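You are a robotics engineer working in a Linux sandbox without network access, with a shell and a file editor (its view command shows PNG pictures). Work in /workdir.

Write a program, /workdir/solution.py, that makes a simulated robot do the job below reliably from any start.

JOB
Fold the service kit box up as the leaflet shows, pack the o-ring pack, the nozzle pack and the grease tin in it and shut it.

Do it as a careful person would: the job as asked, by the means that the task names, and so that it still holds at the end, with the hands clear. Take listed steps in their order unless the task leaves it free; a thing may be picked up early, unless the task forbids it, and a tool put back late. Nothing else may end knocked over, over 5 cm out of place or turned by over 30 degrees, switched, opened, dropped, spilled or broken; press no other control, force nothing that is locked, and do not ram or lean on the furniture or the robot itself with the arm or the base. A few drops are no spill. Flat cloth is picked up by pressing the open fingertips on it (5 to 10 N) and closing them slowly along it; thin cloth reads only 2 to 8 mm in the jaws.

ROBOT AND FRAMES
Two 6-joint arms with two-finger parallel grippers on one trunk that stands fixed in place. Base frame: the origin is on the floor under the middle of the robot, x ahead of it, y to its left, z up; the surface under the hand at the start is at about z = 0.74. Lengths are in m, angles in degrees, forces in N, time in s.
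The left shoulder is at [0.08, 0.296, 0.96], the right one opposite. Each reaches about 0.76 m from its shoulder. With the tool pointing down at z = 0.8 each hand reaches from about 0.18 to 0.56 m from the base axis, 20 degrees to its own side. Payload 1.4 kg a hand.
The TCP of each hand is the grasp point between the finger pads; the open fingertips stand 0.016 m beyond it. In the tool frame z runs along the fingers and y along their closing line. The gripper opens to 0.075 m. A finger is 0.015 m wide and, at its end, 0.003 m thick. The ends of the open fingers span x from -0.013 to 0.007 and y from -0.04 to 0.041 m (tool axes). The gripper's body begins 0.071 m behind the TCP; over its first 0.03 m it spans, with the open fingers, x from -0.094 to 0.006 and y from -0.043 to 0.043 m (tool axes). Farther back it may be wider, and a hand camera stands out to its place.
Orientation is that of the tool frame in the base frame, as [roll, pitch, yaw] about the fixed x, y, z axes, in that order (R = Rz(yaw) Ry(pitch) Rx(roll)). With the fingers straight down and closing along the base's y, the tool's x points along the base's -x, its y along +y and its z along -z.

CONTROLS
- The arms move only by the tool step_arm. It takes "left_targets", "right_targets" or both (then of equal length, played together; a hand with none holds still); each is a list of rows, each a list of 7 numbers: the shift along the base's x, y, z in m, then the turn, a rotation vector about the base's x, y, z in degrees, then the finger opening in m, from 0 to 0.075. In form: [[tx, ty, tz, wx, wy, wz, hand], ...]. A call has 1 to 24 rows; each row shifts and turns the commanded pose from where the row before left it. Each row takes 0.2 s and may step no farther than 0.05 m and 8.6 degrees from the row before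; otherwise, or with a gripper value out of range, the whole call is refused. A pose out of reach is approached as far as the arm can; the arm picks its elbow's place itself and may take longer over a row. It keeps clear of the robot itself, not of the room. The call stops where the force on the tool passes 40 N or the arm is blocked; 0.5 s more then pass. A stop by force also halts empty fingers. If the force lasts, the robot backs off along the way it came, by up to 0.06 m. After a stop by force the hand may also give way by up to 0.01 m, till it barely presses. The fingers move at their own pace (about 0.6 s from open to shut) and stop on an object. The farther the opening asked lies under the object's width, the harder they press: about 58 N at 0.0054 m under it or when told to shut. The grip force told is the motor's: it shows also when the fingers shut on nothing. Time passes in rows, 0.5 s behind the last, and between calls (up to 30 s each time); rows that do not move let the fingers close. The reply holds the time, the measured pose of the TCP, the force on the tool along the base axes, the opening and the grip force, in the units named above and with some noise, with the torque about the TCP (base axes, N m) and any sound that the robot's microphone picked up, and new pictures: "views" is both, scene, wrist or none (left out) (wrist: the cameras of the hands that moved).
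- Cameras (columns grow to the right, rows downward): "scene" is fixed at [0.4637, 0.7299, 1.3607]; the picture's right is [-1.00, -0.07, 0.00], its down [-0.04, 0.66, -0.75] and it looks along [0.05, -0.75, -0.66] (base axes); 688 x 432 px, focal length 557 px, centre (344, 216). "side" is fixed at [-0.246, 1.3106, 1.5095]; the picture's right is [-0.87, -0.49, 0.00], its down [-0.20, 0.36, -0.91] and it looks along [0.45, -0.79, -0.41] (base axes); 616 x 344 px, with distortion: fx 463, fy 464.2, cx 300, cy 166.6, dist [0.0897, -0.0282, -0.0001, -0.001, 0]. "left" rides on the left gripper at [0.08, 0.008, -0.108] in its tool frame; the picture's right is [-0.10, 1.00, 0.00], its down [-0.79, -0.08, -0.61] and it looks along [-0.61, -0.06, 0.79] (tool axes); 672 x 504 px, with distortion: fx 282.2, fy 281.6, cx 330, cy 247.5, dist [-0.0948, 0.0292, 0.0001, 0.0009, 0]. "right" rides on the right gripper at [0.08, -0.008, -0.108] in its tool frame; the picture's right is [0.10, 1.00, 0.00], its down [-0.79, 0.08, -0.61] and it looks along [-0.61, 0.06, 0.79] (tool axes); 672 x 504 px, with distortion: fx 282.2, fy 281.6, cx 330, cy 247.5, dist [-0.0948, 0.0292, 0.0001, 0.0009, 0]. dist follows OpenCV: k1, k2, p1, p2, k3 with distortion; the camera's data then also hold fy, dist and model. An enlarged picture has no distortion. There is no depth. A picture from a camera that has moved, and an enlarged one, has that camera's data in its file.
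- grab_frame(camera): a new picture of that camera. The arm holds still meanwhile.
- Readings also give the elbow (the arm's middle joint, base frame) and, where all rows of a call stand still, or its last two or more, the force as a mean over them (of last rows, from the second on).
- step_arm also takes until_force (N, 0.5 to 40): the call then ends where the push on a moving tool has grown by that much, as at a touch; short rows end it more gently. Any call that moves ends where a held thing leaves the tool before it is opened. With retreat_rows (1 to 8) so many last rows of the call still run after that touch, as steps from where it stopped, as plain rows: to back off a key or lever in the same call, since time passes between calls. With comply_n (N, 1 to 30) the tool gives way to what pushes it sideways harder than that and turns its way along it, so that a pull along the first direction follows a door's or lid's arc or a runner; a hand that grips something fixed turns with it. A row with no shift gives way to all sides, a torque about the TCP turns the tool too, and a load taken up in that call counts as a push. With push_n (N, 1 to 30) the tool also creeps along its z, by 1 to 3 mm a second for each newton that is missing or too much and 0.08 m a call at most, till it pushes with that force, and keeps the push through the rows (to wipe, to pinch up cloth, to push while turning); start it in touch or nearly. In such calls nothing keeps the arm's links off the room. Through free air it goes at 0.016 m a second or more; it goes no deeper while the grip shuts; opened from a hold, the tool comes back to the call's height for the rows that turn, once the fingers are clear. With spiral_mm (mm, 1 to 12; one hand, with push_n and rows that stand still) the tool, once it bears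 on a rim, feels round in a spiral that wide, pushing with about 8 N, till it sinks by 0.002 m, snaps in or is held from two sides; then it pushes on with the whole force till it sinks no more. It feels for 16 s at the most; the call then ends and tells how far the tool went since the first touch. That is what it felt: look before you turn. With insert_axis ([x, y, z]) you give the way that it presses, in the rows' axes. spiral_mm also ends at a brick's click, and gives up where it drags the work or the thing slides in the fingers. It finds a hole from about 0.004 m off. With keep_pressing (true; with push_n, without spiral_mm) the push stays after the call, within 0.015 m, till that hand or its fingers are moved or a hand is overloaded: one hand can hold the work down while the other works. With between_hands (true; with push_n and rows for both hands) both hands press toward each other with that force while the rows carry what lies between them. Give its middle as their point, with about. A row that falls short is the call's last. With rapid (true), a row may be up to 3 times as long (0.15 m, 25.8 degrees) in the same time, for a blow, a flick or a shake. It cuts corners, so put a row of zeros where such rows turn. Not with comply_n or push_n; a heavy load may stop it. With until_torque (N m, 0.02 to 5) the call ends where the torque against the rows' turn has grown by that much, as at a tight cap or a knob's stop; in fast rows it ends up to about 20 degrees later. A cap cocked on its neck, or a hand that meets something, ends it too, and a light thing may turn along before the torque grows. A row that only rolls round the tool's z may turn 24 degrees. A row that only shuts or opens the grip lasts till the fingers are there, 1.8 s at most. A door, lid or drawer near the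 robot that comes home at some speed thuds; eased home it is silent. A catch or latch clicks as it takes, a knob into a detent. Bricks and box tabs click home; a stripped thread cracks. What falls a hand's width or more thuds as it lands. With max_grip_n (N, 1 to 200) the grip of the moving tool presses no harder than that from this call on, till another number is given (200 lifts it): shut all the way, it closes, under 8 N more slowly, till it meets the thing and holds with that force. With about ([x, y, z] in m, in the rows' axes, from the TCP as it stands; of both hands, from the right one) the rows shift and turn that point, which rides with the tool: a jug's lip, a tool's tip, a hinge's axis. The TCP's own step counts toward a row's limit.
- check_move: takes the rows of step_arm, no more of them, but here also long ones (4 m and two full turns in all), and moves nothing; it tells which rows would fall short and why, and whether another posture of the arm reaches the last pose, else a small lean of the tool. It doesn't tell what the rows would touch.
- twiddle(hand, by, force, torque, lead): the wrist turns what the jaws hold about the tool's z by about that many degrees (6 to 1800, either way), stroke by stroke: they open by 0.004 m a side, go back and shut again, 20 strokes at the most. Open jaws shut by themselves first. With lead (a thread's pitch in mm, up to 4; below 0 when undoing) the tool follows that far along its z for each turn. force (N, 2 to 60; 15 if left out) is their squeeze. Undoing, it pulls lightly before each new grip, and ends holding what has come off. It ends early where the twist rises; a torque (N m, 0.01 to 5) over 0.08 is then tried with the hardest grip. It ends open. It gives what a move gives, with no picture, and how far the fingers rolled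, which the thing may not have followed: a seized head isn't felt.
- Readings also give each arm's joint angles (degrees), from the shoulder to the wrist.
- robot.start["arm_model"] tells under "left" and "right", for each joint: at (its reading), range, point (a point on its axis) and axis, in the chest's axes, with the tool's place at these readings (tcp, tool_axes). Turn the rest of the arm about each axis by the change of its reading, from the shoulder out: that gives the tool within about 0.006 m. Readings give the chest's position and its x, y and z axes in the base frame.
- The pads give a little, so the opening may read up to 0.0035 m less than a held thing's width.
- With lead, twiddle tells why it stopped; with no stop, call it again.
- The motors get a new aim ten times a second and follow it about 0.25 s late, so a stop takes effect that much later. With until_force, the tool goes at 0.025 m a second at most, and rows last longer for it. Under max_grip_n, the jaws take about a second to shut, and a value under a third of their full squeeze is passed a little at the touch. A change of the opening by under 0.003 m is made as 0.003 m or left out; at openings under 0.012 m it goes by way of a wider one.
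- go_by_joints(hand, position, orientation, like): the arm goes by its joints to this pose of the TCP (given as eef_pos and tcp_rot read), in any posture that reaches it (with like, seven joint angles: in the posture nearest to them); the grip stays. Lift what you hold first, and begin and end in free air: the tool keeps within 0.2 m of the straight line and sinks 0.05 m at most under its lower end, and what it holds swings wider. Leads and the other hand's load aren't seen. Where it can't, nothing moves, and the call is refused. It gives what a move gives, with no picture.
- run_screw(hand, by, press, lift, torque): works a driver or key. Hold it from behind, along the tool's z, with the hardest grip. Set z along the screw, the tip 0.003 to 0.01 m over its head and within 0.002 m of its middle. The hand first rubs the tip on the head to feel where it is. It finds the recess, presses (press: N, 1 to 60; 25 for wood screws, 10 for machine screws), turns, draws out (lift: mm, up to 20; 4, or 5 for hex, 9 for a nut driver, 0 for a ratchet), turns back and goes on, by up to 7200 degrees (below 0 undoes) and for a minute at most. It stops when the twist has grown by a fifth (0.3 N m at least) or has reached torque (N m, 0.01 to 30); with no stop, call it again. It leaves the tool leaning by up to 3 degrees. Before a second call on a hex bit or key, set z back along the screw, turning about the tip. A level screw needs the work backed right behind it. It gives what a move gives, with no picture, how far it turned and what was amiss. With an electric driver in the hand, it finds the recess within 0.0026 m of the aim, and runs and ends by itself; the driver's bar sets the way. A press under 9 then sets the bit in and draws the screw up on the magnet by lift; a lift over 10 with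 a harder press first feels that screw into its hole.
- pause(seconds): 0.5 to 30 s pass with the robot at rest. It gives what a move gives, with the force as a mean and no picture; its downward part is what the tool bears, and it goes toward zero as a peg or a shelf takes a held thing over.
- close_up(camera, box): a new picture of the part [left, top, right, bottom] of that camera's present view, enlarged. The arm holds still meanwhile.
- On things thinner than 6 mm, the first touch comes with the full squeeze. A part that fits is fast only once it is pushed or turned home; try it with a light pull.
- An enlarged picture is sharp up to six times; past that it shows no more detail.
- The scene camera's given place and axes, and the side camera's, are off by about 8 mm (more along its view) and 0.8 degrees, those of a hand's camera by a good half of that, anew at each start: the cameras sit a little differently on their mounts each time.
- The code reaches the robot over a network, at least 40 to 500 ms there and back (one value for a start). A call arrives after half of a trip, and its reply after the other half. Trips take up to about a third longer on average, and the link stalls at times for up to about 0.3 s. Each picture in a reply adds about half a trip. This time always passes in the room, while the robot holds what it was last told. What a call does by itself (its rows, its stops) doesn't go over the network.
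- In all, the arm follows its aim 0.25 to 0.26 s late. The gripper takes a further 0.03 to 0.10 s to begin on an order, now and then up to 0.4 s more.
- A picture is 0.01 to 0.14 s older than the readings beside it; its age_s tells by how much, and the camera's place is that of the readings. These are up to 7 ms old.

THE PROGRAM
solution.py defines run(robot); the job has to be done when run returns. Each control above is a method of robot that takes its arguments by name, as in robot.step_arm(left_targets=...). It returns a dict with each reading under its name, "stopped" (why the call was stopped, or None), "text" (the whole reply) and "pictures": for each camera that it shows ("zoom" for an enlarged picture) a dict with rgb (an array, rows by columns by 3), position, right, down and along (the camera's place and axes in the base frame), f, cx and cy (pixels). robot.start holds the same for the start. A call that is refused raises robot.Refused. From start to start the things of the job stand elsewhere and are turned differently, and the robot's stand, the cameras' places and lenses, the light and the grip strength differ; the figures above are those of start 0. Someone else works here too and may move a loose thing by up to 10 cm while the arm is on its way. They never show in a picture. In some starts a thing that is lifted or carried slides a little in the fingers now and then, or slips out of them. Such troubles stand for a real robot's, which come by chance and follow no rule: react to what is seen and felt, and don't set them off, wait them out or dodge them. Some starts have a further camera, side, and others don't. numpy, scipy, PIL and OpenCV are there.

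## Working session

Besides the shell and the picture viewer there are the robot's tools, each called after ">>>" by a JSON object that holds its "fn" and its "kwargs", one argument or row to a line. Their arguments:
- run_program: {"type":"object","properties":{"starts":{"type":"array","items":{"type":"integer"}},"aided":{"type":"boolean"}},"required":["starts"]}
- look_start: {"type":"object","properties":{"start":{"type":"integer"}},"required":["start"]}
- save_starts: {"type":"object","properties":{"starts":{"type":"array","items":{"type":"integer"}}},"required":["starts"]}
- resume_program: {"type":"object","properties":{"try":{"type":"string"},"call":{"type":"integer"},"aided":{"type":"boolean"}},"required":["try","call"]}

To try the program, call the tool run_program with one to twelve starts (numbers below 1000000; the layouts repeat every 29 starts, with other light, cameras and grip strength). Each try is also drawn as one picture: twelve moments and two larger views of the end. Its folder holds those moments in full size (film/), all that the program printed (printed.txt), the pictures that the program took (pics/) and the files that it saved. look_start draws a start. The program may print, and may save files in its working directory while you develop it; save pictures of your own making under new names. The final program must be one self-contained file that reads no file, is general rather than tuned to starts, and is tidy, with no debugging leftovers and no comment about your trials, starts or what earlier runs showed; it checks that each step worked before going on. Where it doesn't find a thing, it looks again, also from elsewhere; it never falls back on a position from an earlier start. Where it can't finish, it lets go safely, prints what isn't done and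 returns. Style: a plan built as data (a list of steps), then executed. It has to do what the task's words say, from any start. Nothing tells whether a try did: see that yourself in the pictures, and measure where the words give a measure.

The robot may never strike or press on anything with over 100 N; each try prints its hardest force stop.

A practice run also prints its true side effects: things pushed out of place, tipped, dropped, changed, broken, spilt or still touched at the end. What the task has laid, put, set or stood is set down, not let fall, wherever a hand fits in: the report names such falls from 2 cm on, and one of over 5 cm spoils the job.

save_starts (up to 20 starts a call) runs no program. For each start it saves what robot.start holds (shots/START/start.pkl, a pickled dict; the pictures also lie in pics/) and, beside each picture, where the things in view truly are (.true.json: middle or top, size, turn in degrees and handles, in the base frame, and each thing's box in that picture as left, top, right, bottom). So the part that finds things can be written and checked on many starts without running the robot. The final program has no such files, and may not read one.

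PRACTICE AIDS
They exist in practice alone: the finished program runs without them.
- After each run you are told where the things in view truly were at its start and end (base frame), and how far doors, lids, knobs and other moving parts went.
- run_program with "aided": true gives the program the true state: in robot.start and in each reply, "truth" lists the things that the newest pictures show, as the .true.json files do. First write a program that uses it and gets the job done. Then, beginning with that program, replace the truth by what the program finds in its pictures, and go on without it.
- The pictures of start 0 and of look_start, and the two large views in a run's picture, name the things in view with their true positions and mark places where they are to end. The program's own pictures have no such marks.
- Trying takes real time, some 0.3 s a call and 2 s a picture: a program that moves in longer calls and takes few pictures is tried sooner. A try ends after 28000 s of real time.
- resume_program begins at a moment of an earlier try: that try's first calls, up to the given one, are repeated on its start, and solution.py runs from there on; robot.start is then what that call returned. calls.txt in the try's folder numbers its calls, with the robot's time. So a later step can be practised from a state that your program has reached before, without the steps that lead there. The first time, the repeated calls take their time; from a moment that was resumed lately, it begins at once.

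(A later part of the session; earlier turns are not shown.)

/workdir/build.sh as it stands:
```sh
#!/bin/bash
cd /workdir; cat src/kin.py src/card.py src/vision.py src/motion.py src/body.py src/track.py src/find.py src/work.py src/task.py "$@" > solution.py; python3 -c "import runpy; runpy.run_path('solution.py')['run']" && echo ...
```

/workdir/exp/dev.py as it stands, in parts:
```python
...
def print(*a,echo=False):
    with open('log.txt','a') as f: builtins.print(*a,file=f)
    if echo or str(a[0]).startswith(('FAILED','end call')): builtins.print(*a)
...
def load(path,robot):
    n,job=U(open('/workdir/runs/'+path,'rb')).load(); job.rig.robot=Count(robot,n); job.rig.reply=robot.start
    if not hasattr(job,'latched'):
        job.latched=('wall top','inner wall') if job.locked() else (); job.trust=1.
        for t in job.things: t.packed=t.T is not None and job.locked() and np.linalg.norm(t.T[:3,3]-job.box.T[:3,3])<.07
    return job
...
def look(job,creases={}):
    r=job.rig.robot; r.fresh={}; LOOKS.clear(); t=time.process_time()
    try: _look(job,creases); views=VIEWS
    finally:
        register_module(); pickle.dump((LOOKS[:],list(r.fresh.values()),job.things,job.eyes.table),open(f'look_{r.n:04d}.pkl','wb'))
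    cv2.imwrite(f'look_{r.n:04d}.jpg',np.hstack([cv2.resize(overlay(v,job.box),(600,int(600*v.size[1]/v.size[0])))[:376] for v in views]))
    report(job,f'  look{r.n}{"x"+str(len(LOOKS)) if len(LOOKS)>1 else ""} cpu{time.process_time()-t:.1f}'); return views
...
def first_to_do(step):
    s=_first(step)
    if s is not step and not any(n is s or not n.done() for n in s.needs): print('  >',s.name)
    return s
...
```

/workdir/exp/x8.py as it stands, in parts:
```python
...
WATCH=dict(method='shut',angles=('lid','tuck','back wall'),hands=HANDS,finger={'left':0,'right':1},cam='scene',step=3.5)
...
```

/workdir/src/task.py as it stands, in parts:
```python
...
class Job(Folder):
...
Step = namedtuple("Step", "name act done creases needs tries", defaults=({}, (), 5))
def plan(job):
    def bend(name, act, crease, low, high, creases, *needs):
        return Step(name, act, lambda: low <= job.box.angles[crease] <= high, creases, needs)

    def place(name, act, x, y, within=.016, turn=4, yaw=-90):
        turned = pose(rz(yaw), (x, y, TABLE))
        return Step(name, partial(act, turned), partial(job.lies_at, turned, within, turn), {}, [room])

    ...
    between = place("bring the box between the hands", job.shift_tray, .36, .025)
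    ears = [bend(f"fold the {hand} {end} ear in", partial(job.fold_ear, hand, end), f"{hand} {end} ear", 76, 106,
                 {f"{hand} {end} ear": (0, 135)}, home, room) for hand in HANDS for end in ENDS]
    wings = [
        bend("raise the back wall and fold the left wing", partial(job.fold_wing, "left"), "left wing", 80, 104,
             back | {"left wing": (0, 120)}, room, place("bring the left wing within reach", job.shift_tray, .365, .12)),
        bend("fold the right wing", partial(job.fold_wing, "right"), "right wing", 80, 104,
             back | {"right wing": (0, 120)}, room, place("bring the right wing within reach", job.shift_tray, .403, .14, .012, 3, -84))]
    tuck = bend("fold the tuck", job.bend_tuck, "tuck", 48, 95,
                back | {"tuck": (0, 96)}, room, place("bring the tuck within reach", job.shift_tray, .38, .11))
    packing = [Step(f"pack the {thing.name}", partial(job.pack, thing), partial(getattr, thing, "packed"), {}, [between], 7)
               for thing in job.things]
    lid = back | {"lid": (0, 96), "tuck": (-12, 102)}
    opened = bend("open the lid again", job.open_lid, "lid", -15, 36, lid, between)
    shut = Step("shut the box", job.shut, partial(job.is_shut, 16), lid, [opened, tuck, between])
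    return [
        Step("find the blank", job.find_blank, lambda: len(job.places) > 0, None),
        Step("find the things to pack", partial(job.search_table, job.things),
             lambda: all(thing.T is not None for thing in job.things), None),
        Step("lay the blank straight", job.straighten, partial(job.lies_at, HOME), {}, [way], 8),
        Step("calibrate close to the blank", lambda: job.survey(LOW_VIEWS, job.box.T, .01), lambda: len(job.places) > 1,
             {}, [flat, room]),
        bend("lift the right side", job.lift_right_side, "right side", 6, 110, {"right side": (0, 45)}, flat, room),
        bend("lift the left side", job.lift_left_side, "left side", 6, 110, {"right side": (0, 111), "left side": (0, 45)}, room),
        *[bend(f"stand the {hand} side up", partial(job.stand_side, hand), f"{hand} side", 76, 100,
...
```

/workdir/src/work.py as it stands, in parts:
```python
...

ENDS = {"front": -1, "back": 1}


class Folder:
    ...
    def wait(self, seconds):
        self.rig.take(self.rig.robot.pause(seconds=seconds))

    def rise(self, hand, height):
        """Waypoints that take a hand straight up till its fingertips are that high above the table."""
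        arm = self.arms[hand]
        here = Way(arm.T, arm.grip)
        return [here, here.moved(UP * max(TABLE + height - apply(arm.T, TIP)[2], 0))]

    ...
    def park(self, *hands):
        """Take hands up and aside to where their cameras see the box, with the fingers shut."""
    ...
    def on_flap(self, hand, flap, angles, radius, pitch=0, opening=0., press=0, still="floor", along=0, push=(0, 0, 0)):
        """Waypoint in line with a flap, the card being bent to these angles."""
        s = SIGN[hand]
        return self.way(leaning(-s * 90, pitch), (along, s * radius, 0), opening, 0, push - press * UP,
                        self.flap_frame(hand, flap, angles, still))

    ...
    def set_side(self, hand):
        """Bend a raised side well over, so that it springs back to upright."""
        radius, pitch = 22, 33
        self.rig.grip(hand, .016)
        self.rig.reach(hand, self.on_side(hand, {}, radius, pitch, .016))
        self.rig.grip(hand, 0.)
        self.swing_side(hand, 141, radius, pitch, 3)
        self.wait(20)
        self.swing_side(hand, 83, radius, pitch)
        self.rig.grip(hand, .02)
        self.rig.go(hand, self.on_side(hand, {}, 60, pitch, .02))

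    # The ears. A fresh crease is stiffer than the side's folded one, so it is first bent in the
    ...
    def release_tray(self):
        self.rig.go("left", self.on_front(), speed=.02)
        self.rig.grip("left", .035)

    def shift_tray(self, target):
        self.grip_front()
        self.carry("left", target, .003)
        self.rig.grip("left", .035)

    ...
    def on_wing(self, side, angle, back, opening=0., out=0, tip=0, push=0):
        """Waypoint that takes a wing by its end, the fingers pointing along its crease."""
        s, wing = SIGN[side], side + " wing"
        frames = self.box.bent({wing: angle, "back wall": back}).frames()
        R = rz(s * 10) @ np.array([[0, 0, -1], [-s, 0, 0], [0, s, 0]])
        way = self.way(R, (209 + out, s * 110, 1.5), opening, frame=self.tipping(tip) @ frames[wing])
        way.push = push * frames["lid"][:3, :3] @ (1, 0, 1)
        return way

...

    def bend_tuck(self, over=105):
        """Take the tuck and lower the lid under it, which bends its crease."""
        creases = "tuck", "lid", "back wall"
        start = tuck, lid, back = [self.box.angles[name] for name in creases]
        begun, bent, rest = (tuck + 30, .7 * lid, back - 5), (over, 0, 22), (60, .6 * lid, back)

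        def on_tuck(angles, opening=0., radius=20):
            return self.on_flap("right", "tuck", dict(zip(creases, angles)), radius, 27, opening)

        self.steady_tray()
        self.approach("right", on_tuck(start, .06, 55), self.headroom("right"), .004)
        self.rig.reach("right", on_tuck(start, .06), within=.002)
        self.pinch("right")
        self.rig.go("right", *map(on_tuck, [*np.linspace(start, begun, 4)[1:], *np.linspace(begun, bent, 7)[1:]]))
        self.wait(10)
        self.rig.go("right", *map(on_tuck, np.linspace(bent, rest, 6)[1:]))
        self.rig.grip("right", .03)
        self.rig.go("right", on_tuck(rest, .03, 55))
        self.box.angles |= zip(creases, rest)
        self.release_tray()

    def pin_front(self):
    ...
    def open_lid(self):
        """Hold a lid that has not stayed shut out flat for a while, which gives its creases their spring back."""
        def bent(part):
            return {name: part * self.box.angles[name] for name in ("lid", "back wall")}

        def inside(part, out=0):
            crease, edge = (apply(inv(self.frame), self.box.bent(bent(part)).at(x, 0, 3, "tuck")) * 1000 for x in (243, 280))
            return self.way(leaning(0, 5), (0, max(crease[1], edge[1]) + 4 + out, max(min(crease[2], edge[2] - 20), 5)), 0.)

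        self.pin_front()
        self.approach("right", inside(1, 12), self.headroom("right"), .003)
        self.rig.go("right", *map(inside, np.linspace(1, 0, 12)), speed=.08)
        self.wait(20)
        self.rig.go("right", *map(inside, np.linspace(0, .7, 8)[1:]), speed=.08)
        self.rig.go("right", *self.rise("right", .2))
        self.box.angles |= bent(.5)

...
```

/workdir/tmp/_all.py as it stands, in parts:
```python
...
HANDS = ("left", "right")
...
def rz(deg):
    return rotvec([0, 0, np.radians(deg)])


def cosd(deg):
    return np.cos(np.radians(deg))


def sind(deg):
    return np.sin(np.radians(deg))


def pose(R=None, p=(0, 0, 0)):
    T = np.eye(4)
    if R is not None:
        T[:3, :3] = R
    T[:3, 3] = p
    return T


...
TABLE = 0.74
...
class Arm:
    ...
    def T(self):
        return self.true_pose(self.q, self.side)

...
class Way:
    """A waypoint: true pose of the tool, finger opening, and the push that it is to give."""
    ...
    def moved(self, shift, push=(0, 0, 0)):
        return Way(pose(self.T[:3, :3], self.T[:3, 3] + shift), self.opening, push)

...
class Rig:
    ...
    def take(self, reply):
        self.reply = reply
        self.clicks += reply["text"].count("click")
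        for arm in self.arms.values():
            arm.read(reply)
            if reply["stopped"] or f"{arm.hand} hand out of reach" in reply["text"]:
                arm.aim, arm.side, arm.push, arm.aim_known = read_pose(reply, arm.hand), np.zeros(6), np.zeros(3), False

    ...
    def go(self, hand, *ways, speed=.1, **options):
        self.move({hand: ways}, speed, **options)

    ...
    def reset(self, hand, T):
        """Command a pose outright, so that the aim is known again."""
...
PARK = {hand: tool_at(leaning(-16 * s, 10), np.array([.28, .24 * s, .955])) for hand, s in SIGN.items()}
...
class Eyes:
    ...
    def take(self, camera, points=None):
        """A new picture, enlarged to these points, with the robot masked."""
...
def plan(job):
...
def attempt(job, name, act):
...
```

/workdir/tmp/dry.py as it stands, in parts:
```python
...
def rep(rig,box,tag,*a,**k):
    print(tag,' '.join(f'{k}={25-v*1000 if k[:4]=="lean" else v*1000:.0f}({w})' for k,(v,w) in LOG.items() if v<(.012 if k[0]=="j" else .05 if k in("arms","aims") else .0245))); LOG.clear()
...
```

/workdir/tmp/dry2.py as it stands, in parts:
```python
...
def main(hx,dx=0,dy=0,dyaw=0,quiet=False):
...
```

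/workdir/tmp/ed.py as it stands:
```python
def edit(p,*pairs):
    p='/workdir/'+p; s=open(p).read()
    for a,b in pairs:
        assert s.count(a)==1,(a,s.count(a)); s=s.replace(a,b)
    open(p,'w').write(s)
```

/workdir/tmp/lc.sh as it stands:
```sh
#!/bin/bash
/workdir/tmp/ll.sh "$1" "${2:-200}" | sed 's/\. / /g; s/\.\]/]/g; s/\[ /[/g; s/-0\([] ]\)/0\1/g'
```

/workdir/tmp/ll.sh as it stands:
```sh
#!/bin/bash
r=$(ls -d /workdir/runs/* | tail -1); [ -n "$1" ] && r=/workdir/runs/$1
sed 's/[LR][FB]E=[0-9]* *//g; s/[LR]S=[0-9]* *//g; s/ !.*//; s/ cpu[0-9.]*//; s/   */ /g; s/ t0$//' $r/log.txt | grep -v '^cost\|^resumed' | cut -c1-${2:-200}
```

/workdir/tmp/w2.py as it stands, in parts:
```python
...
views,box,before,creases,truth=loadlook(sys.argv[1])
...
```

```bash
cd /workdir/tmp; cat > e1.py <<'EOF'
from ed import edit
edit('src/work.py',('''    def bend_tuck(self, over=105):
        """Take the tuck and lower the lid under it, which bends its crease."""
        creases = "tuck", "lid", "back wall"
        start = tuck, lid, back = [self.box.angles[name] for name in creases]
        begun, bent, rest = (tuck + 30, .7 * lid, back - 5), (over, 0, 22), (60, .6 * lid, back)

        def on_tuck(angles, opening=0., radius=20):
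            return self.on_flap("right", "tuck", dict(zip(creases, angles)), radius, 27, opening)
''','''    def swing_tuck(self, begun, bent, rest, pull=0):
        """Grip the tuck and lead it through three sets of angles of the lid's creases, holding the second a while."""
        start = [self.box.angles[name] for name in LID_CREASES]

        def on_tuck(angles, opening=0., radius=20):
            push = (0 if opening else pull) * np.array([0, -cosd(angles[2]), sind(angles[2])])
            return self.on_flap("right", "tuck", dict(zip(LID_CREASES, angles)), radius, 27, opening, push=push)
'''),('''        self.box.angles |= zip(creases, rest)
        self.release_tray()
''','''        self.box.angles |= zip(LID_CREASES, rest)
        self.release_tray()

    def bend_tuck(self):
        """Lower the lid under the gripped tuck, which bends its crease."""
        tuck, lid, back = (self.box.angles[name] for name in LID_CREASES)
        self.swing_tuck((tuck + 30, .7 * lid, back - 5), (105, 0, 22), (60, .6 * lid, back))

    def raise_lid(self):
        """Lift a lid that lies flat by its tuck, which bends the back wall's crease."""
        tuck = self.box.angles["tuck"]
        self.swing_tuck((tuck, 0, 25), (20, 0, 72), (20, 0, 33), 2.5)
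'''),('''ENDS = {"front": -1, "back": 1}
''','''ENDS = {"front": -1, "back": 1}
LID_CREASES = "tuck", "lid", "back wall"
'''),('''        self.wait(20)
        self.rig.go("right", *map(inside, np.linspace(0, .7, 8)[1:]), speed=.08)
        self.rig.go("right", *self.rise("right", .2))
        self.box.angles |= bent(.5)
''','''        self.wait(20)
        self.rig.go("right", *map(inside, np.linspace(0, .4, 5)[1:]), speed=.08)
        self.rig.go("right", *self.rise("right", .15))
        self.box.angles |= bent(.15)
'''),('''"""Hold a lid that has not stayed shut out flat for a while, which gives its creases their spring back."""''',
'''"""Hold a lid that has not stayed shut out flat for a while, so that its creases can be bent afresh."""'''))
edit('src/task.py',('''    tuck = bend("fold the tuck", job.bend_tuck, "tuck", 48, 95,
                back | {"tuck": (0, 96)}, room, place("bring the tuck within reach", job.shift_tray, .38, .11))
''','''    lid = back | {"lid": (0, 96), "tuck": (-12, 102)}
    near = place("bring the tuck within reach", job.shift_tray, .38, .11)
    tuck = bend("fold the tuck", job.bend_tuck, "tuck", 48, 95, back | {"tuck": (0, 96)}, room, near)
'''),('''    lid = back | {"lid": (0, 96), "tuck": (-12, 102)}
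    opened = bend("open the lid again", job.open_lid, "lid", -15, 36, lid, between)
    shut = Step("shut the box", job.shut, partial(job.is_shut, 16), lid, [opened, tuck, between])
''','''    opened = bend("open the lid again", job.open_lid, "lid", -15, 36, lid, between)
    raised = bend("raise the lid again", job.raise_lid, "back wall", 22, 110, lid, near)
    shut = Step("shut the box", job.shut, partial(job.is_shut, 16), lid, [opened, raised, tuck, between])
'''))
EOF
python3 e1.py; cd ..; ./build.sh exp/dev.py; cd tmp; cat > d5.py <<'EOF'
from dry2 import *
job=main(.375,quiet=True)
dry.check=check2; dry.SKIP=False
for bw,l,t in ((50,54,28),(48,40,58),(52,52,70)):
    job.box.T=pose(rz(-90),(.36,.025,TABLE)); job.box.angles|={'back wall':bw,'lid':l,'tuck':t}
    for name,act in (('open',job.open_lid),('shift',lambda:job.shift_tray(pose(rz(-90),(.38,.11,TABLE)))),('raise',job.raise_lid),('tuck',job.bend_tuck)):
        try: act(); job.park(*HANDS)
        except Trouble as e: print('TROUBLE',e); job.park(*HANDS)
        dry.rep(None,None,f'{bw} {l} {t} {name}')
EOF
timeout 550 python3 d5.py 2>&1 | tail -30
```

```text
built
50 54 28 open joint right=4(4)
50 54 28 shift 
50 54 28 raise 
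50 54 28 tuck arms=36(body/wrist) aims=36(body/wrist)
48 40 58 open joint right=9(4)
48 40 58 shift 
48 40 58 raise 
48 40 58 tuck arms=36(body/wrist) aims=36(body/wrist)
52 52 70 open joint right=8(4)
52 52 70 shift 
52 52 70 raise 
52 52 70 tuck arms=36(body/wrist) aims=36(body/wrist)
```

```bash
cd /workdir; cat > exp/x9.py <<'EOF'
def run(robot):
    job=load('095_start39/ck_22.pkl',robot); job.rig.take(robot.start)
    for h,a in job.arms.items():
        job.rig.reset(h, Way(PARK[h]).moved(np.array([.01, 0, -.015])).T); job.rig.go(h, Way(PARK[h], 0.))
    steps=plan(job); job.box.angles|={'lid':54,'back wall':49,'tuck':28}; job.box.T[1,3]+=.008; job.look(steps[22].creases)
    WATCH.update(angles=('back wall','lid','tuck'),step=30.)
    ON[0]=job
    for i in range(9):
        if steps[23].done(): print('DONE'); break
        step=first_to_do(steps[23]); print('step',step.name)
        attempt(job,step.name,step.act); job.look(step.creases)
EOF
./build.sh exp/dev.py exp/x8.py exp/x9.py
```

```text
built
```

>>> {"fn": "resume_program", "kwargs": {
  "try": "095_start39",
  "call": 838,
  "aided": true
}}

```text
start 39: the program ran to its end; ended at 2348 s after 346 calls; force stops 0; side effects: none; picture: runs/106_start39/film.png
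truly, at the start (base frame, m): service kit box middle [0.311, 0.046, 0.741], turned -85.0 degrees; o-ring pack middle [0.32, 0.302, 0.749], turned 101.0 degrees; service kit box inside top [0.313, 0.046, 0.743], turned -85.0 degrees; nozzle pack middle [0.584, -0.092, 0.749], turned -125.0 degrees; grease tin middle [0.448, -0.156, 0.749], turned -160.0 degrees; adjusting knob middle [0.405, -0.47, 0.853], turned -90.0 degrees; service kit box left side middle [0.301, 0.155, 0.741], turned to 0.0 degrees (shut 90.0, open 0.0); service kit box left front ear middle [0.207, 0.146, 0.741], turned to -0.0 degrees (shut 90.0, open 0.0); service kit box left back ear middle [0.392, 0.163, 0.741], turned to 0.0 degrees (shut 90.0, open 0.0); scrap dish middle [0.285, -0.62, 0.752], turned -90.0 degrees; service kit box front wall middle [0.22, 0.037, 0.741], turned to -0.0 degrees (shut 90.0, open 0.0); service kit box back wall middle [0.403, 0.054, 0.741], turned to -0.0 degrees (shut 90.0, open 0.0); service kit box wall top middle [0.194, 0.035, 0.741], turned to -0.0 degrees (shut 90.0, open 0.0); service kit box inner wall middle [0.169, 0.033, 0.741], turned to 0.0 degrees (shut 90.0, open 0.0); service kit box left lid wing middle [0.483, 0.161, 0.741], turned to 0.0 degrees (shut 90.0, open 0.0); service kit box lid middle [0.489, 0.062, 0.741], turned to -0.0 degrees (shut 90.0, open 0.0)
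truly, at the end (base frame, m): service kit box middle [0.373, 0.099, 0.741], turned 177.0 degrees; o-ring pack middle [0.405, 0.121, 0.752], turned 176.0 degrees; service kit box inside top [0.373, 0.097, 0.743], turned 177.0 degrees; nozzle pack middle [0.391, 0.066, 0.752], turned 177.0 degrees; grease tin middle [0.327, 0.099, 0.752], turned -162.0 degrees; service kit box lid flap middle [0.36, -0.135, 0.832], turned to 25.4 degrees (shut 90.0, open 0.0); service kit box wall top middle [0.377, 0.165, 0.787], turned to 85.9 degrees (shut 90.0, open 0.0); service kit box front wall middle [0.377, 0.168, 0.764], turned to 89.4 degrees (shut 90.0, open 0.0); service kit box inner wall middle [0.376, 0.161, 0.765], turned to 93.2 degrees (shut 90.0, open 0.0); service kit box right side middle [0.286, 0.104, 0.764], turned to 89.1 degrees (shut 90.0, open 0.0); service kit box right lid wing middle [0.281, -0.058, 0.801], turned to 87.5 degrees (shut 90.0, open 0.0); service kit box left front ear middle [0.435, 0.162, 0.764], turned to 89.6 degrees (shut 90.0, open 0.0); service kit box lid middle [0.364, -0.069, 0.785], turned to 13.8 degrees (shut 90.0, open 0.0); adjusting knob middle [0.405, -0.47, 0.853], turned -90.0 degrees; service kit box right back ear middle [0.308, 0.036, 0.764], turned to 88.1 degrees (shut 90.0, open 0.0); service kit box left lid wing middle [0.447, -0.067, 0.801], turned to 87.6 degrees (shut 90.0, open 0.0)
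truly, parts that move: service kit box left side turns from 90 (shut) to 0 (open) degrees: 0 at the start, 0 to 89.1 on the way, 89.1 at the end; service kit box left front ear turns from 90 (shut) to 0 (open) degrees: -0 at the start, -0 to 90 on the way, 89.6 at the end; service kit box left back ear turns from 90 (shut) to 0 (open) degrees: 0 at the start, 0 to 88.4 on the way, 88.2 at the end; service kit box front wall turns from 90 (shut) to 0 (open) degrees: -0 at the start, -0 to 90.5 on the way, 89.4 at the end; service kit box back wall turns from 90 (shut) to 0 (open) degrees: -0 at the start, -0 to 51.9 on the way, 15 at the end; service kit box wall top turns from 90 (shut) to 0 (open) degrees: -0 at the start, -0 to 87.7 on the way, 85.9 at the end; service kit box inner wall turns from 90 (shut) to 0 (open) degrees: 0 at the start, 0 to 94.6 on the way, 93.2 at the end; service kit box left lid wing turns from 90 (shut) to 0 (open) degrees: 0 at the start, 0 to 87.9 on the way, 87.6 at the end
```

```bash
cd /workdir; tmp/lc.sh 106_start39 150 | cut -c1-170
```

```text
 look792x3 t1811 trust0.77 box[359.5 35.9] -88.7 FW=92 WT=87 IW=93 BW=49 L=54 T=28 LW=89 RW=88 || off[-5.5 -11.9] -1.9 true: L=52 FW=89 BW=52
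 > open the lid again
 > open the lid again
step open the lid again
794 l[-1 59 74] r[-108 -345 230] L=52 T=30 b[-5 -12 1] -2
796 l[-4 60 58] r[-107 -345 230] BW=52 L=52 b[-5 -12 1] -2
802 l[1 60 46] r[-2 -23 208] L=52 T=30 b[-5 -12 1] -2
804 l[1 60 46] r[-1 -28 158] L=52 T=30 b[-5 -12 1] -2
815 l[0 60 46] r[-5 -239 4] BW=0 L=0 T=30 b[-5 -12 1] -2
818 l[0 60 46] r[2 -202 104] L=8 T=30 b[-6 -12 1] -2
820 l[0 60 46] r[3 -200 151] L=8 T=30 b[-6 -12 1] -2
822 l[-74 206 216] r[-84 -276 218] BW=5 L=8 T=30 b[-6 -12 1] -2
 look825 t1884 trust0.88 box[359.2 35.5] -88.6 FW=90 WT=87 IW=93 BW=4 L=8 T=31 LW=87 RW=88 || off[-6.2 -11.5] -2.0 true:
 > bring the tuck within reach
 > bring the tuck within reach
 > bring the tuck within reach
step bring the tuck within reach
827 l[-1 65 72] r[-85 -276 217] BW=5 L=8 T=30 b[-6 -11 1] -2
829 l[-2 67 23] r[-85 -276 217] BW=5 L=8 T=30 b[-6 -11 1] -2
838 l[24 142 25] r[-86 -276 217] BW=5 L=8 T=30 b[17 65 2] -3
847 l[-98 130 219] r[-101 -352 216] L=8 T=30 b[-3 -11 1] -2
 look850 t1916 trust0.87 box[380.6 110.9] -89.8 FW=90 WT=87 IW=93 BW=5 L=8 T=30 LW=87 RW=88 || off[-3.6 -11.9] -1.9 true:
 > raise the lid again
 > raise the lid again
step raise the lid again
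852 l[-5 68 73] r[-103 -353 216] BW=5 L=8 T=30 b[-4 -12 1] -2
854 l[-1 67 23] r[-103 -353 216] BW=5 L=8 T=30 b[-4 -12 1] -2
867 l[-1 65 24] r[-5 -258 105] L=9 T=30 b[-4 -12 2] -2
871 l[-1 65 24] r[-4 -233 69] L=9 T=30 b[-3 -12 1] -2
878 l[0 64 24] r[2 -123 184] L=23 T=15 b[-3 -14 2] -1
881 l[-1 60 24] r[0 -233 110] L=14 T=20 b[-4 -18 2] -2
884 l[0 60 24] r[4 -236 155] L=14 T=26 b[-4 -18 2] -2
889 l[-98 129 218] r[-101 -351 216] L=14 T=26 b[-4 -12 1] -2
 look892 t1978 trust0.86 box[380.6 110 ] -90.1 FW=90 WT=87 IW=93 BW=15 L=14 T=25 LW=87 RW=88 || off[-3.6 -11 ] -1.6 true:
 > raise the lid again
 > raise the lid again
step raise the lid again
894 l[-1 67 74] r[-98 -350 218] BW=16 L=14 T=26 b[-4 -11 1] -2
896 l[-1 66 24] r[-98 -351 218] BW=16 L=14 T=26 b[-4 -11 1] -2
909 l[1 66 24] r[-3 -232 142] L=14 T=26 b[-3 -11 2] -2
913 l[1 65 24] r[-3 -211 109] L=14 T=26 b[-3 -12 2] -2
918 l[2 63 24] r[1 -123 184] L=24 T=15 b[-2 -14 2] -2
921 l[2 61 24] r[-1 -234 109] L=14 T=20 b[-3 -17 2] -2
924 l[2 61 24] r[5 -236 154] L=14 T=25 b[-3 -17 1] -2
929 l[-97 130 218] r[-100 -351 216] L=14 T=25 b[-5 -11 1] -2
 look932 t2041 trust0.85 box[379.6 110.1] -90.2 FW=90 WT=87 IW=93 BW=15 L=15 T=22 LW=87 RW=88 || off[-3.6 -11.1] -2.0 true: T=25
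 > raise the lid again
 > raise the lid again
step raise the lid again
934 l[-5 68 74] r[-97 -352 217] BW=15 L=14 T=25 b[-4 -11 1] -2
936 l[-2 67 24] r[-97 -352 218] BW=15 L=14 T=25 b[-4 -11 1] -2
947 l[0 65 24] r[-2 -235 140] L=14 T=25 b[-4 -11 1] -2
951 l[0 65 24] r[-3 -214 107] L=14 T=26 b[-4 -12 1] -2
958 l[0 63 24] r[2 -123 183] L=24 T=15 b[-4 -14 2] -2
961 l[0 61 23] r[0 -233 110] L=14 T=20 b[-5 -18 2] -2
964 l[0 61 23] r[4 -236 155] L=14 T=25 b[-5 -17 1] -2
969 l[-97 131 218] r[-97 -353 215] L=14 T=25 b[-5 -10 1] -2
 look972 t2103 trust0.86 box[378.4 110.7] -90.5 FW=90 WT=87 IW=92 BW=15 L=14 T=25 LW=87 RW=88 || off[-3.4 -10.7] -1.8 true:
 > raise the lid again
 > raise the lid again
step raise the lid again
974 l[-4 67 73] r[-94 -354 216] BW=15 T=25 b[-3 -11 1] -2
976 l[-1 66 24] r[-94 -354 216] BW=15 T=25 b[-3 -11 1] -2
989 l[-1 65 23] r[-3 -232 140] L=14 T=25 b[-3 -11 1] -2
993 l[-1 65 23] r[-4 -212 106] L=14 T=25 b[-2 -12 1] -2
998 l[-1 64 23] r[3 -121 185] L=24 T=14 b[-2 -13 2] -2
1001 l[-1 62 23] r[0 -233 109] L=14 T=20 b[-3 -16 2] -2
1004 l[-1 62 23] r[3 -235 154] L=14 T=25 b[-3 -16 1] -2
1009 l[-98 128 218] r[-95 -351 216] L=14 T=25 b[-3 -11 1] -2
 look1012 t2166 trust0.86 box[378.5 110.7] -90.8 FW=90 WT=88 IW=92 BW=15 L=15 T=25 LW=87 RW=88 || off[-3.5 -10.7] -2.0 true:
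 > raise the lid again
 > raise the lid again
step raise the lid again
1014 l[-5 68 74] r[-92 -351 217] BW=16 L=14 T=25 b[-3 -11 1] -2
1016 l[-2 66 24] r[-92 -351 217] BW=16 L=14 T=25 b[-3 -11 1] -2
1027 l[-1 66 24] r[-2 -230 141] L=14 T=25 b[-3 -11 1] -2
1031 l[-1 66 24] r[-3 -211 107] L=14 T=25 b[-3 -12 1] -2
1036 l[0 65 23] r[4 -122 185] L=25 T=15 b[-3 -13 2] -2
1039 l[-1 62 23] r[2 -233 110] L=14 T=20 b[-4 -16 2] -2
1042 l[0 62 23] r[4 -235 154] L=14 T=26 b[-3 -16 1] -2
1047 l[-98 129 219] r[-93 -352 216] L=14 T=26 b[-5 -12 1] -2
 look1050 t2228 trust0.86 box[377.2 110.5] -91.0 FW=90 WT=88 IW=92 BW=15 L=15 T=25 LW=87 RW=88 || off[-4.2 -11.5] -1.9 true:
 > raise the lid again
 > raise the lid again
step raise the lid again
1052 l[-5 68 74] r[-91 -352 217] BW=15 L=14 T=26 b[-4 -12 1] -2
1054 l[-1 66 24] r[-90 -352 217] BW=15 L=14 T=26 b[-4 -12 1] -2
1059 l[-2 66 23] r[-2 -232 140] L=14 T=26 b[-4 -11 1] -2
1063 l[-1 66 23] r[-3 -212 106] L=14 T=26 b[-4 -11 1] -2
1068 l[-2 64 23] r[3 -123 185] L=25 T=15 b[-4 -13 2] -2
1071 l[-1 62 23] r[3 -233 110] L=14 T=20 b[-4 -16 2] -2
1074 l[-1 62 23] r[4 -235 154] L=14 T=25 b[-4 -16 1] -2
1079 l[-96 130 217] r[-90 -353 216] L=14 T=25 b[-4 -12 1] -2
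 look1082 t2282 trust0.86 box[376.9 110.4] -91.1 FW=90 WT=88 IW=92 BW=15 L=14 T=23 LW=87 RW=88 || off[-3.9 -11.4] -1.7 true:
 > raise the lid again
 > raise the lid again
step raise the lid again
1084 l[-3 67 75] r[-88 -353 217] BW=15 L=14 T=25 b[-4 -11 1] -2
1086 l[-2 67 24] r[-88 -353 218] BW=15 L=14 T=25 b[-4 -11 1] -2
1099 l[-1 66 24] r[-3 -234 140] L=14 T=25 b[-3 -10 1] -2
1105 l[-1 66 24] r[-3 -214 107] L=14 T=25 b[-3 -11 1] -2
1110 l[0 64 24] r[3 -121 184] L=23 T=15 b[-3 -13 2] -1
1113 l[0 61 24] r[0 -231 110] L=13 T=20 b[-4 -16 2] -2
1116 l[0 61 24] r[5 -236 154] L=14 T=25 b[-4 -16 2] -2
1121 l[-97 130 218] r[-89 -352 217] L=14 T=25 b[-4 -11 1] -2
 look1124 t2346 trust0.86 box[376.9 110.2] -91.4 FW=90 WT=88 IW=92 BW=15 L=14 T=25 LW=87 RW=88 || off[-3.9 -11.2] -2.0 true:
```

```bash
cd /workdir/tmp; cat > e1.py <<'EOF'
from ed import edit
edit('src/work.py',('''(tuck, 0, 25), (20, 0, 72), (20, 0, 33), 2.5)''','''(tuck, 0, 25), (0, 18, 80), (10, 12, 36), 2.5)'''))
EOF
python3 e1.py; cd ..; ./build.sh exp/dev.py; cd tmp; sed -i 's/((50,54,28),(48,40,58),(52,52,70))/((50,54,28),(52,52,70))/' d5.py; timeout 550 python3 d5.py 2>&1 | tail -30; awk '$2>1910 && $2<1920' ../runs/106_start39/calls.txt
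```

```text
built
50 54 28 open joint right=4(4)
50 54 28 shift 
50 54 28 raise arms=2(fore/wrist) aims=12(fore/wrist)
50 54 28 tuck arms=36(body/wrist) aims=36(body/wrist)
52 52 70 open joint right=8(4)
52 52 70 shift 
52 52 70 raise arms=2(fore/wrist) aims=12(fore/wrist)
52 52 70 tuck arms=36(body/wrist) aims=36(body/wrist)
904 1910.2 s grab_frame
905 1911.8 s step_arm
906 1915.6 s step_arm
907 1915.9 s grab_frame
908 1916.5 s close_up
909 1917.0 s close_up
910 1917.6 s close_up
```

```bash
cd /workdir; cat > exp/x9.py <<'EOF'
def run(robot):
    job=load('095_start39/ck_22.pkl',robot); job.rig.take(robot.start)
    for h,a in job.arms.items():
        job.rig.reset(h, Way(PARK[h]).moved(np.array([.01, 0, -.015])).T); job.rig.go(h, Way(PARK[h], 0.))
    steps=plan(job); job.box.angles|={'lid':54,'back wall':49,'tuck':28}; job.box.T[1,3]+=.008; job.look(steps[22].creases)
    WATCH.update(angles=('back wall','lid','tuck'),step=4.)
    ON[0]=job
    attempt(job,'shut',job.shut); job.look(steps[22].creases)
EOF
./build.sh exp/dev.py exp/x8.py exp/x9.py; tmp/lc.sh 095_start39 22 | cut -c1-170
```

```text
built
[0] find the blank cal
 survey [4, 4] [0, 0] 
 surveyed t44 trust0.0
[1] find the things to
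 o-ring pack m0.88 [32
 nozzle pack m0.67 [59
 grease tin m0.71 [46
[2] lay the blank stra
 > clear the blank's w
 nozzle pack m0.87 [60
 look49 t80 trust1.00 
 > clear the blank's w
 grease tin m0.94 [46
 held gre o45.4 at [-7
 held gre o45.4 at [-1
 look76 t120 trust1.00
 look91 t152 trust1.00
 look105 t179 trust1.0
[3] calibrate close to
 > make room for foldi
 o-ring pack m0.91 [32
 held o-r o43.5 at [11
 held o-r o43.5 at [5
 look130 t220 trust1.0
 > make room for foldi
 nozzle pack m0.86 [4
 held noz o35.5 at [-7
 held noz o35.5 at [-6
 look154 t258 trust1.0
 survey [12, 12] [1, 1
 surveyed t324 trust1.
 look196 t324 trust1.0
[4] lift the right sid
 look232 t416 trust1.0
[5] lift the left side
 look269 t531 trust0.9
[7] stand the left sid
 look296 t608 trust0.8
[8] fold the left fron
 look321 t682 trust0.9
[9] fold the left back
 look344 t753 trust0.9
[10] fold the right fr
 look370 t828 trust0.9
[11] fold the right ba
 look398 t905 trust0.9
[12] turn the front to
 look415 t939 trust0.9
[13] lift the front wa
 look449 t1019 trust0.
[14] bend the front wa
 look481 t1102 trust0.
[15] lock the front wa
 call 518 ['stopped in
 call 520 ['stopped in
 call 528 ['heard: cli
 look554 t1228 trust0.
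[16] raise the back wa
 > bring the left wing
 look567 t1251 trust0.
 look597 t1325 trust0.
[17] fold the right wi
 > bring the right win
 look611 t1350 trust0.
 look638 t1421 trust0.
[18] fold the tuck cal
 > bring the tuck with
 look651 t1445 trust0.
 look678 t1502 trust0.
[19] pack the o-ring p
 > bring the box betwe
 look693 t1529 trust0.
 o-ring pack m0.92 [52
 held o-r o43.5 at [5
 held o-r o43.5 at [1
 o-ring pack m0.88 [39
 look721 t1571 trust0.
[20] pack the nozzle p
 nozzle pack m0.84 [5
 held noz o35.5 at [-1
 held noz o35.5 at [-2
 nozzle pack m0.91 [38
 look748 t1616 trust0.
[21] pack the grease t
 grease tin m0.94 [42
 held gre o45.4 at [-1
 held gre o45.4 at [0.
 grease tin m0.88 [316
 look778 t1664 trust0.
[22] shut the box call
 look838x3 t1790 trust
Trouble while trying t
 look894x3 t1922 trust
 > bring the box betwe
 look910 t1957 trust0.
 look959 t2043 trust0.
end call 959 real2838
```

>>> {"fn": "resume_program", "kwargs": {
  "try": "095_start39",
  "call": 838,
  "aided": true
}}

```text
start 39: the program ran to its end; ended at 1939 s after 93 calls; force stops 0; side effects: none; picture: runs/107_start39/film.png
truly, at the start (base frame, m): service kit box middle [0.311, 0.046, 0.741], turned -85.0 degrees; o-ring pack middle [0.32, 0.302, 0.749], turned 101.0 degrees; service kit box inside top [0.313, 0.046, 0.743], turned -85.0 degrees; nozzle pack middle [0.584, -0.092, 0.749], turned -125.0 degrees; grease tin middle [0.448, -0.156, 0.749], turned -160.0 degrees; adjusting knob middle [0.405, -0.47, 0.853], turned -90.0 degrees; service kit box left side middle [0.301, 0.155, 0.741], turned to 0.0 degrees (shut 90.0, open 0.0); service kit box left front ear middle [0.207, 0.146, 0.741], turned to -0.0 degrees (shut 90.0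, open 0.0); service kit box left back ear middle [0.392, 0.163, 0.741], turned to 0.0 degrees (shut 90.0, open 0.0); scrap dish middle [0.285, -0.62, 0.752], turned -90.0 degrees; service kit box front wall middle [0.22, 0.037, 0.741], turned to -0.0 degrees (shut 90.0, open 0.0); service kit box back wall middle [0.403, 0.054, 0.741], turned to -0.0 degrees (shut 90.0, open 0.0); service kit box wall top middle [0.194, 0.035, 0.741], turned to -0.0 degrees (shut 90.0, open 0.0); service kit box inner wall middle [0.169, 0.033, 0.741], turned to 0.0 degrees (shut 90.0, open 0.0); service kit box left lid wing middle [0.483, 0.161, 0.741], turned to 0.0 degrees (shut 90.0, open 0.0); service kit box lid middle [0.489, 0.062, 0.741], turned to -0.0 degrees (shut 90.0, open 0.0)
truly, at the end (base frame, m): service kit box middle [0.356, 0.045, 0.741], turned 180.0 degrees; o-ring pack middle [0.387, 0.07, 0.752], turned 179.0 degrees; service kit box inside top [0.356, 0.044, 0.743], turned 180.0 degrees; nozzle pack middle [0.376, 0.015, 0.752], turned -179.0 degrees; grease tin middle [0.31, 0.043, 0.752], turned -159.0 degrees; service kit box wall top middle [0.356, 0.111, 0.787], turned to 87.9 degrees (shut 90.0, open 0.0); service kit box right front ear middle [0.298, 0.111, 0.764], turned to 89.6 degrees (shut 90.0, open 0.0); service kit box front wall middle [0.356, 0.115, 0.764], turned to 89.3 degrees (shut 90.0, open 0.0); service kit box lid flap middle [0.356, 0.104, 0.767], turned to 89.4 degrees (shut 90.0, open 0.0); service kit box inner wall middle [0.356, 0.108, 0.765], turned to 91.2 degrees (shut 90.0, open 0.0); service kit box right lid wing middle [0.273, 0.043, 0.769], turned to 87.5 degrees (shut 90.0, open 0.0); adjusting knob middle [0.405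, -0.47, 0.853], turned -90.0 degrees; service kit box lid middle [0.356, 0.04, 0.786], turned to 90.8 degrees (shut 90.0, open 0.0); service kit box right side middle [0.269, 0.045, 0.764], turned to 89.1 degrees (shut 90.0, open 0.0); service kit box right back ear middle [0.295, -0.02, 0.764], turned to 89.6 degrees (shut 90.0, open 0.0); service kit box back wall middle [0.356, -0.024, 0.764], turned to 89.9 degrees (shut 90.0, open 0.0)
truly, parts that move: service kit box left side turns from 90 (shut) to 0 (open) degrees: 0 at the start, 0 to 89.1 on the way, 89.1 at the end; service kit box left front ear turns from 90 (shut) to 0 (open) degrees: -0 at the start, -0 to 89.6 on the way, 89.6 at the end; service kit box left back ear turns from 90 (shut) to 0 (open) degrees: 0 at the start, 0 to 91.6 on the way, 89.6 at the end; service kit box front wall turns from 90 (shut) to 0 (open) degrees: -0 at the start, -0 to 89.5 on the way, 89.3 at the end; service kit box back wall turns from 90 (shut) to 0 (open) degrees: -0 at the start, -0 to 90.6 on the way, 89.9 at the end; service kit box wall top turns from 90 (shut) to 0 (open) degrees: -0 at the start, -0 to 87.9 on the way, 87.9 at the end; service kit box inner wall turns from 90 (shut) to 0 (open) degrees: 0 at the start, 0 to 91.8 on the way, 91.2 at the end; service kit box left lid wing turns from 90 (shut) to 0 (open) degrees: 0 at the start, 0 to 87.9 on the way, 87.7 at the end
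```

```bash
cd /workdir; tmp/lc.sh 107_start39 150 | cut -c1-170
```

```text
 look792x3 t1834 trust0.78 box[359.6 35.7] -88.7 FW=91 WT=87 IW=93 BW=50 L=54 T=28 LW=90 RW=88 || off[-5.6 -11.7] -1.9 true:
794 l[-2 59 74] r[-107 -345 230] L=52 T=30 b[-6 -12 1] -2
796 l[-4 60 58] r[-107 -345 230] BW=52 L=52 b[-6 -12 1] -2
800 l[-3 60 46] r[-107 -345 230] BW=52 L=52 b[-6 -12 1] -2
802 l[-3 60 46] r[-25 -150 130] BW=52 L=52 T=30 b[-6 -12 1] -2
804 l[-3 60 46] r[-24 -152 115] BW=52 L=52 T=30 b[-6 -12 1] -2
806 l[-3 60 46] r[4 -80 114] BW=54 L=52 T=30 b[-6 -12 1] -2
808 l[-3 60 46] r[2 -1 96] BW=83 L=66 T=30 b[-6 -12 1] -2
812 l[-3 60 46] r[2 -3 89] BW=83 L=67 T=30 b[-6 -12 1] -2
816 l[-3 60 46] r[-2 -4 89] BW=91 L=70 T=30 b[-6 -12 1] -2
818 l[0 74 120] r[-2 -4 91] BW=91 L=57 T=17 b[-6 -11 1] -2
820 l[-1 54 81] r[-2 -4 91] BW=91 L=55 T=94 b[-6 -10 1] -2
828 l[-2 54 65] r[-1 1 84] BW=91 L=62 T=101 b[-6 -9 1] -1
836 l[-1 57 56] r[-1 5 79] BW=91 L=66 T=100 b[-6 -8 1] -1
844 l[-2 58 48] r[-1 8 75] BW=91 L=69 T=102 b[-6 -7 1] -1
860 l[-1 59 48] r[1 25 65] BW=88 L=80 T=134 b[-4 9 1] -1
862 l[1 77 78] r[2 25 62] BW=86 L=84 T=91 b[-4 9 1] -1
864 l[1 77 79] r[2 30 48] BW=90 L=91 T=90 b[-4 9 1] -1
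866 l[1 77 79] r[2 32 67] BW=90 L=91 T=89 b[-4 9 1] -1
868 l[-75 206 216] r[-85 -275 218] BW=90 L=91 T=89 b[-4 9 1] -1
 look871 t1937 trust0.88 box[361.1 56.9] -88.2 FW=90 WT=87 IW=92 BW=90 L=91 T=66 LW=90 RW=88 || off[-5.1 -11.9] -1.8 true: T=89
```

```bash
cd /workdir; ls runs/095_start39 | grep -v -e look_ -e ck_; ls runs | tail -20; f=$(ls runs/095_start39/*.py runs/095*.py 2>/dev/null | head -1); echo $f; grep -n -A24 "def bend_tuck" $f
```

```text
calls.txt
film
film.png
log.txt
moves.pkl
pics
printed.txt
solution.py
095_start37
095_start38
095_start39
095_start40
095_start43
095_start44
095_start47
095_start71
096_start39
097_start39
098_start39
099_start39
100_start39
101_start39
102_start39
103_start39
104_start39
105_start39
106_start39
107_start39
runs/095_start39/solution.py
1516:    def bend_tuck(self, over=105):
1517-        """Take the tuck and lower the lid under it, which bends its crease."""
1518-        back = self.box.angles["back wall"]
1519-
1520-        def on_tuck(angle, opening=0., radius=20):
1521-            angles = {"tuck": angle, "back wall": np.interp(angle, (0, 30, over), (back, back - 5, 22))}
1522-            return self.on_flap("right", "tuck", angles, radius, 27, opening)
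1523-
1524-        angle = self.box.angles["tuck"]
1525-        self.steady_tray()
1526-        self.approach("right", on_tuck(angle, .06, 55), .12, .004)
1527-        self.rig.reach("right", on_tuck(angle, .06), within=.002)
1528-        self.pinch("right")
1529-        self.rig.go("right", *[on_tuck(a) for a in np.linspace(angle, over, 10)[1:]])
1530-        self.wait(10)
1531-        self.rig.go("right", *[self.on_flap("right", "tuck", {"tuck": a, "back wall": b}, 20, 27)
1532-                               for a, b in np.linspace((over, 22), (60, back), 6)[1:]])
1533-        self.rig.grip("right", .03)
1534-        self.box.angles["tuck"] = 60
1535-        self.rig.go("right", self.on_flap("right", "tuck", {}, 55, 27, .03))
1536-        self.release_tray()
1537-
1538-    def on_lid(self, lid, back=90, push=0, clear=6, press=0):
1539-        """The inner fingertip on the outside of the lid, the outer one over its crease."""
1540-        F = inv(self.frame) @ self.box.bent({"lid": lid, "back wall": back}).frames()["lid"]
```

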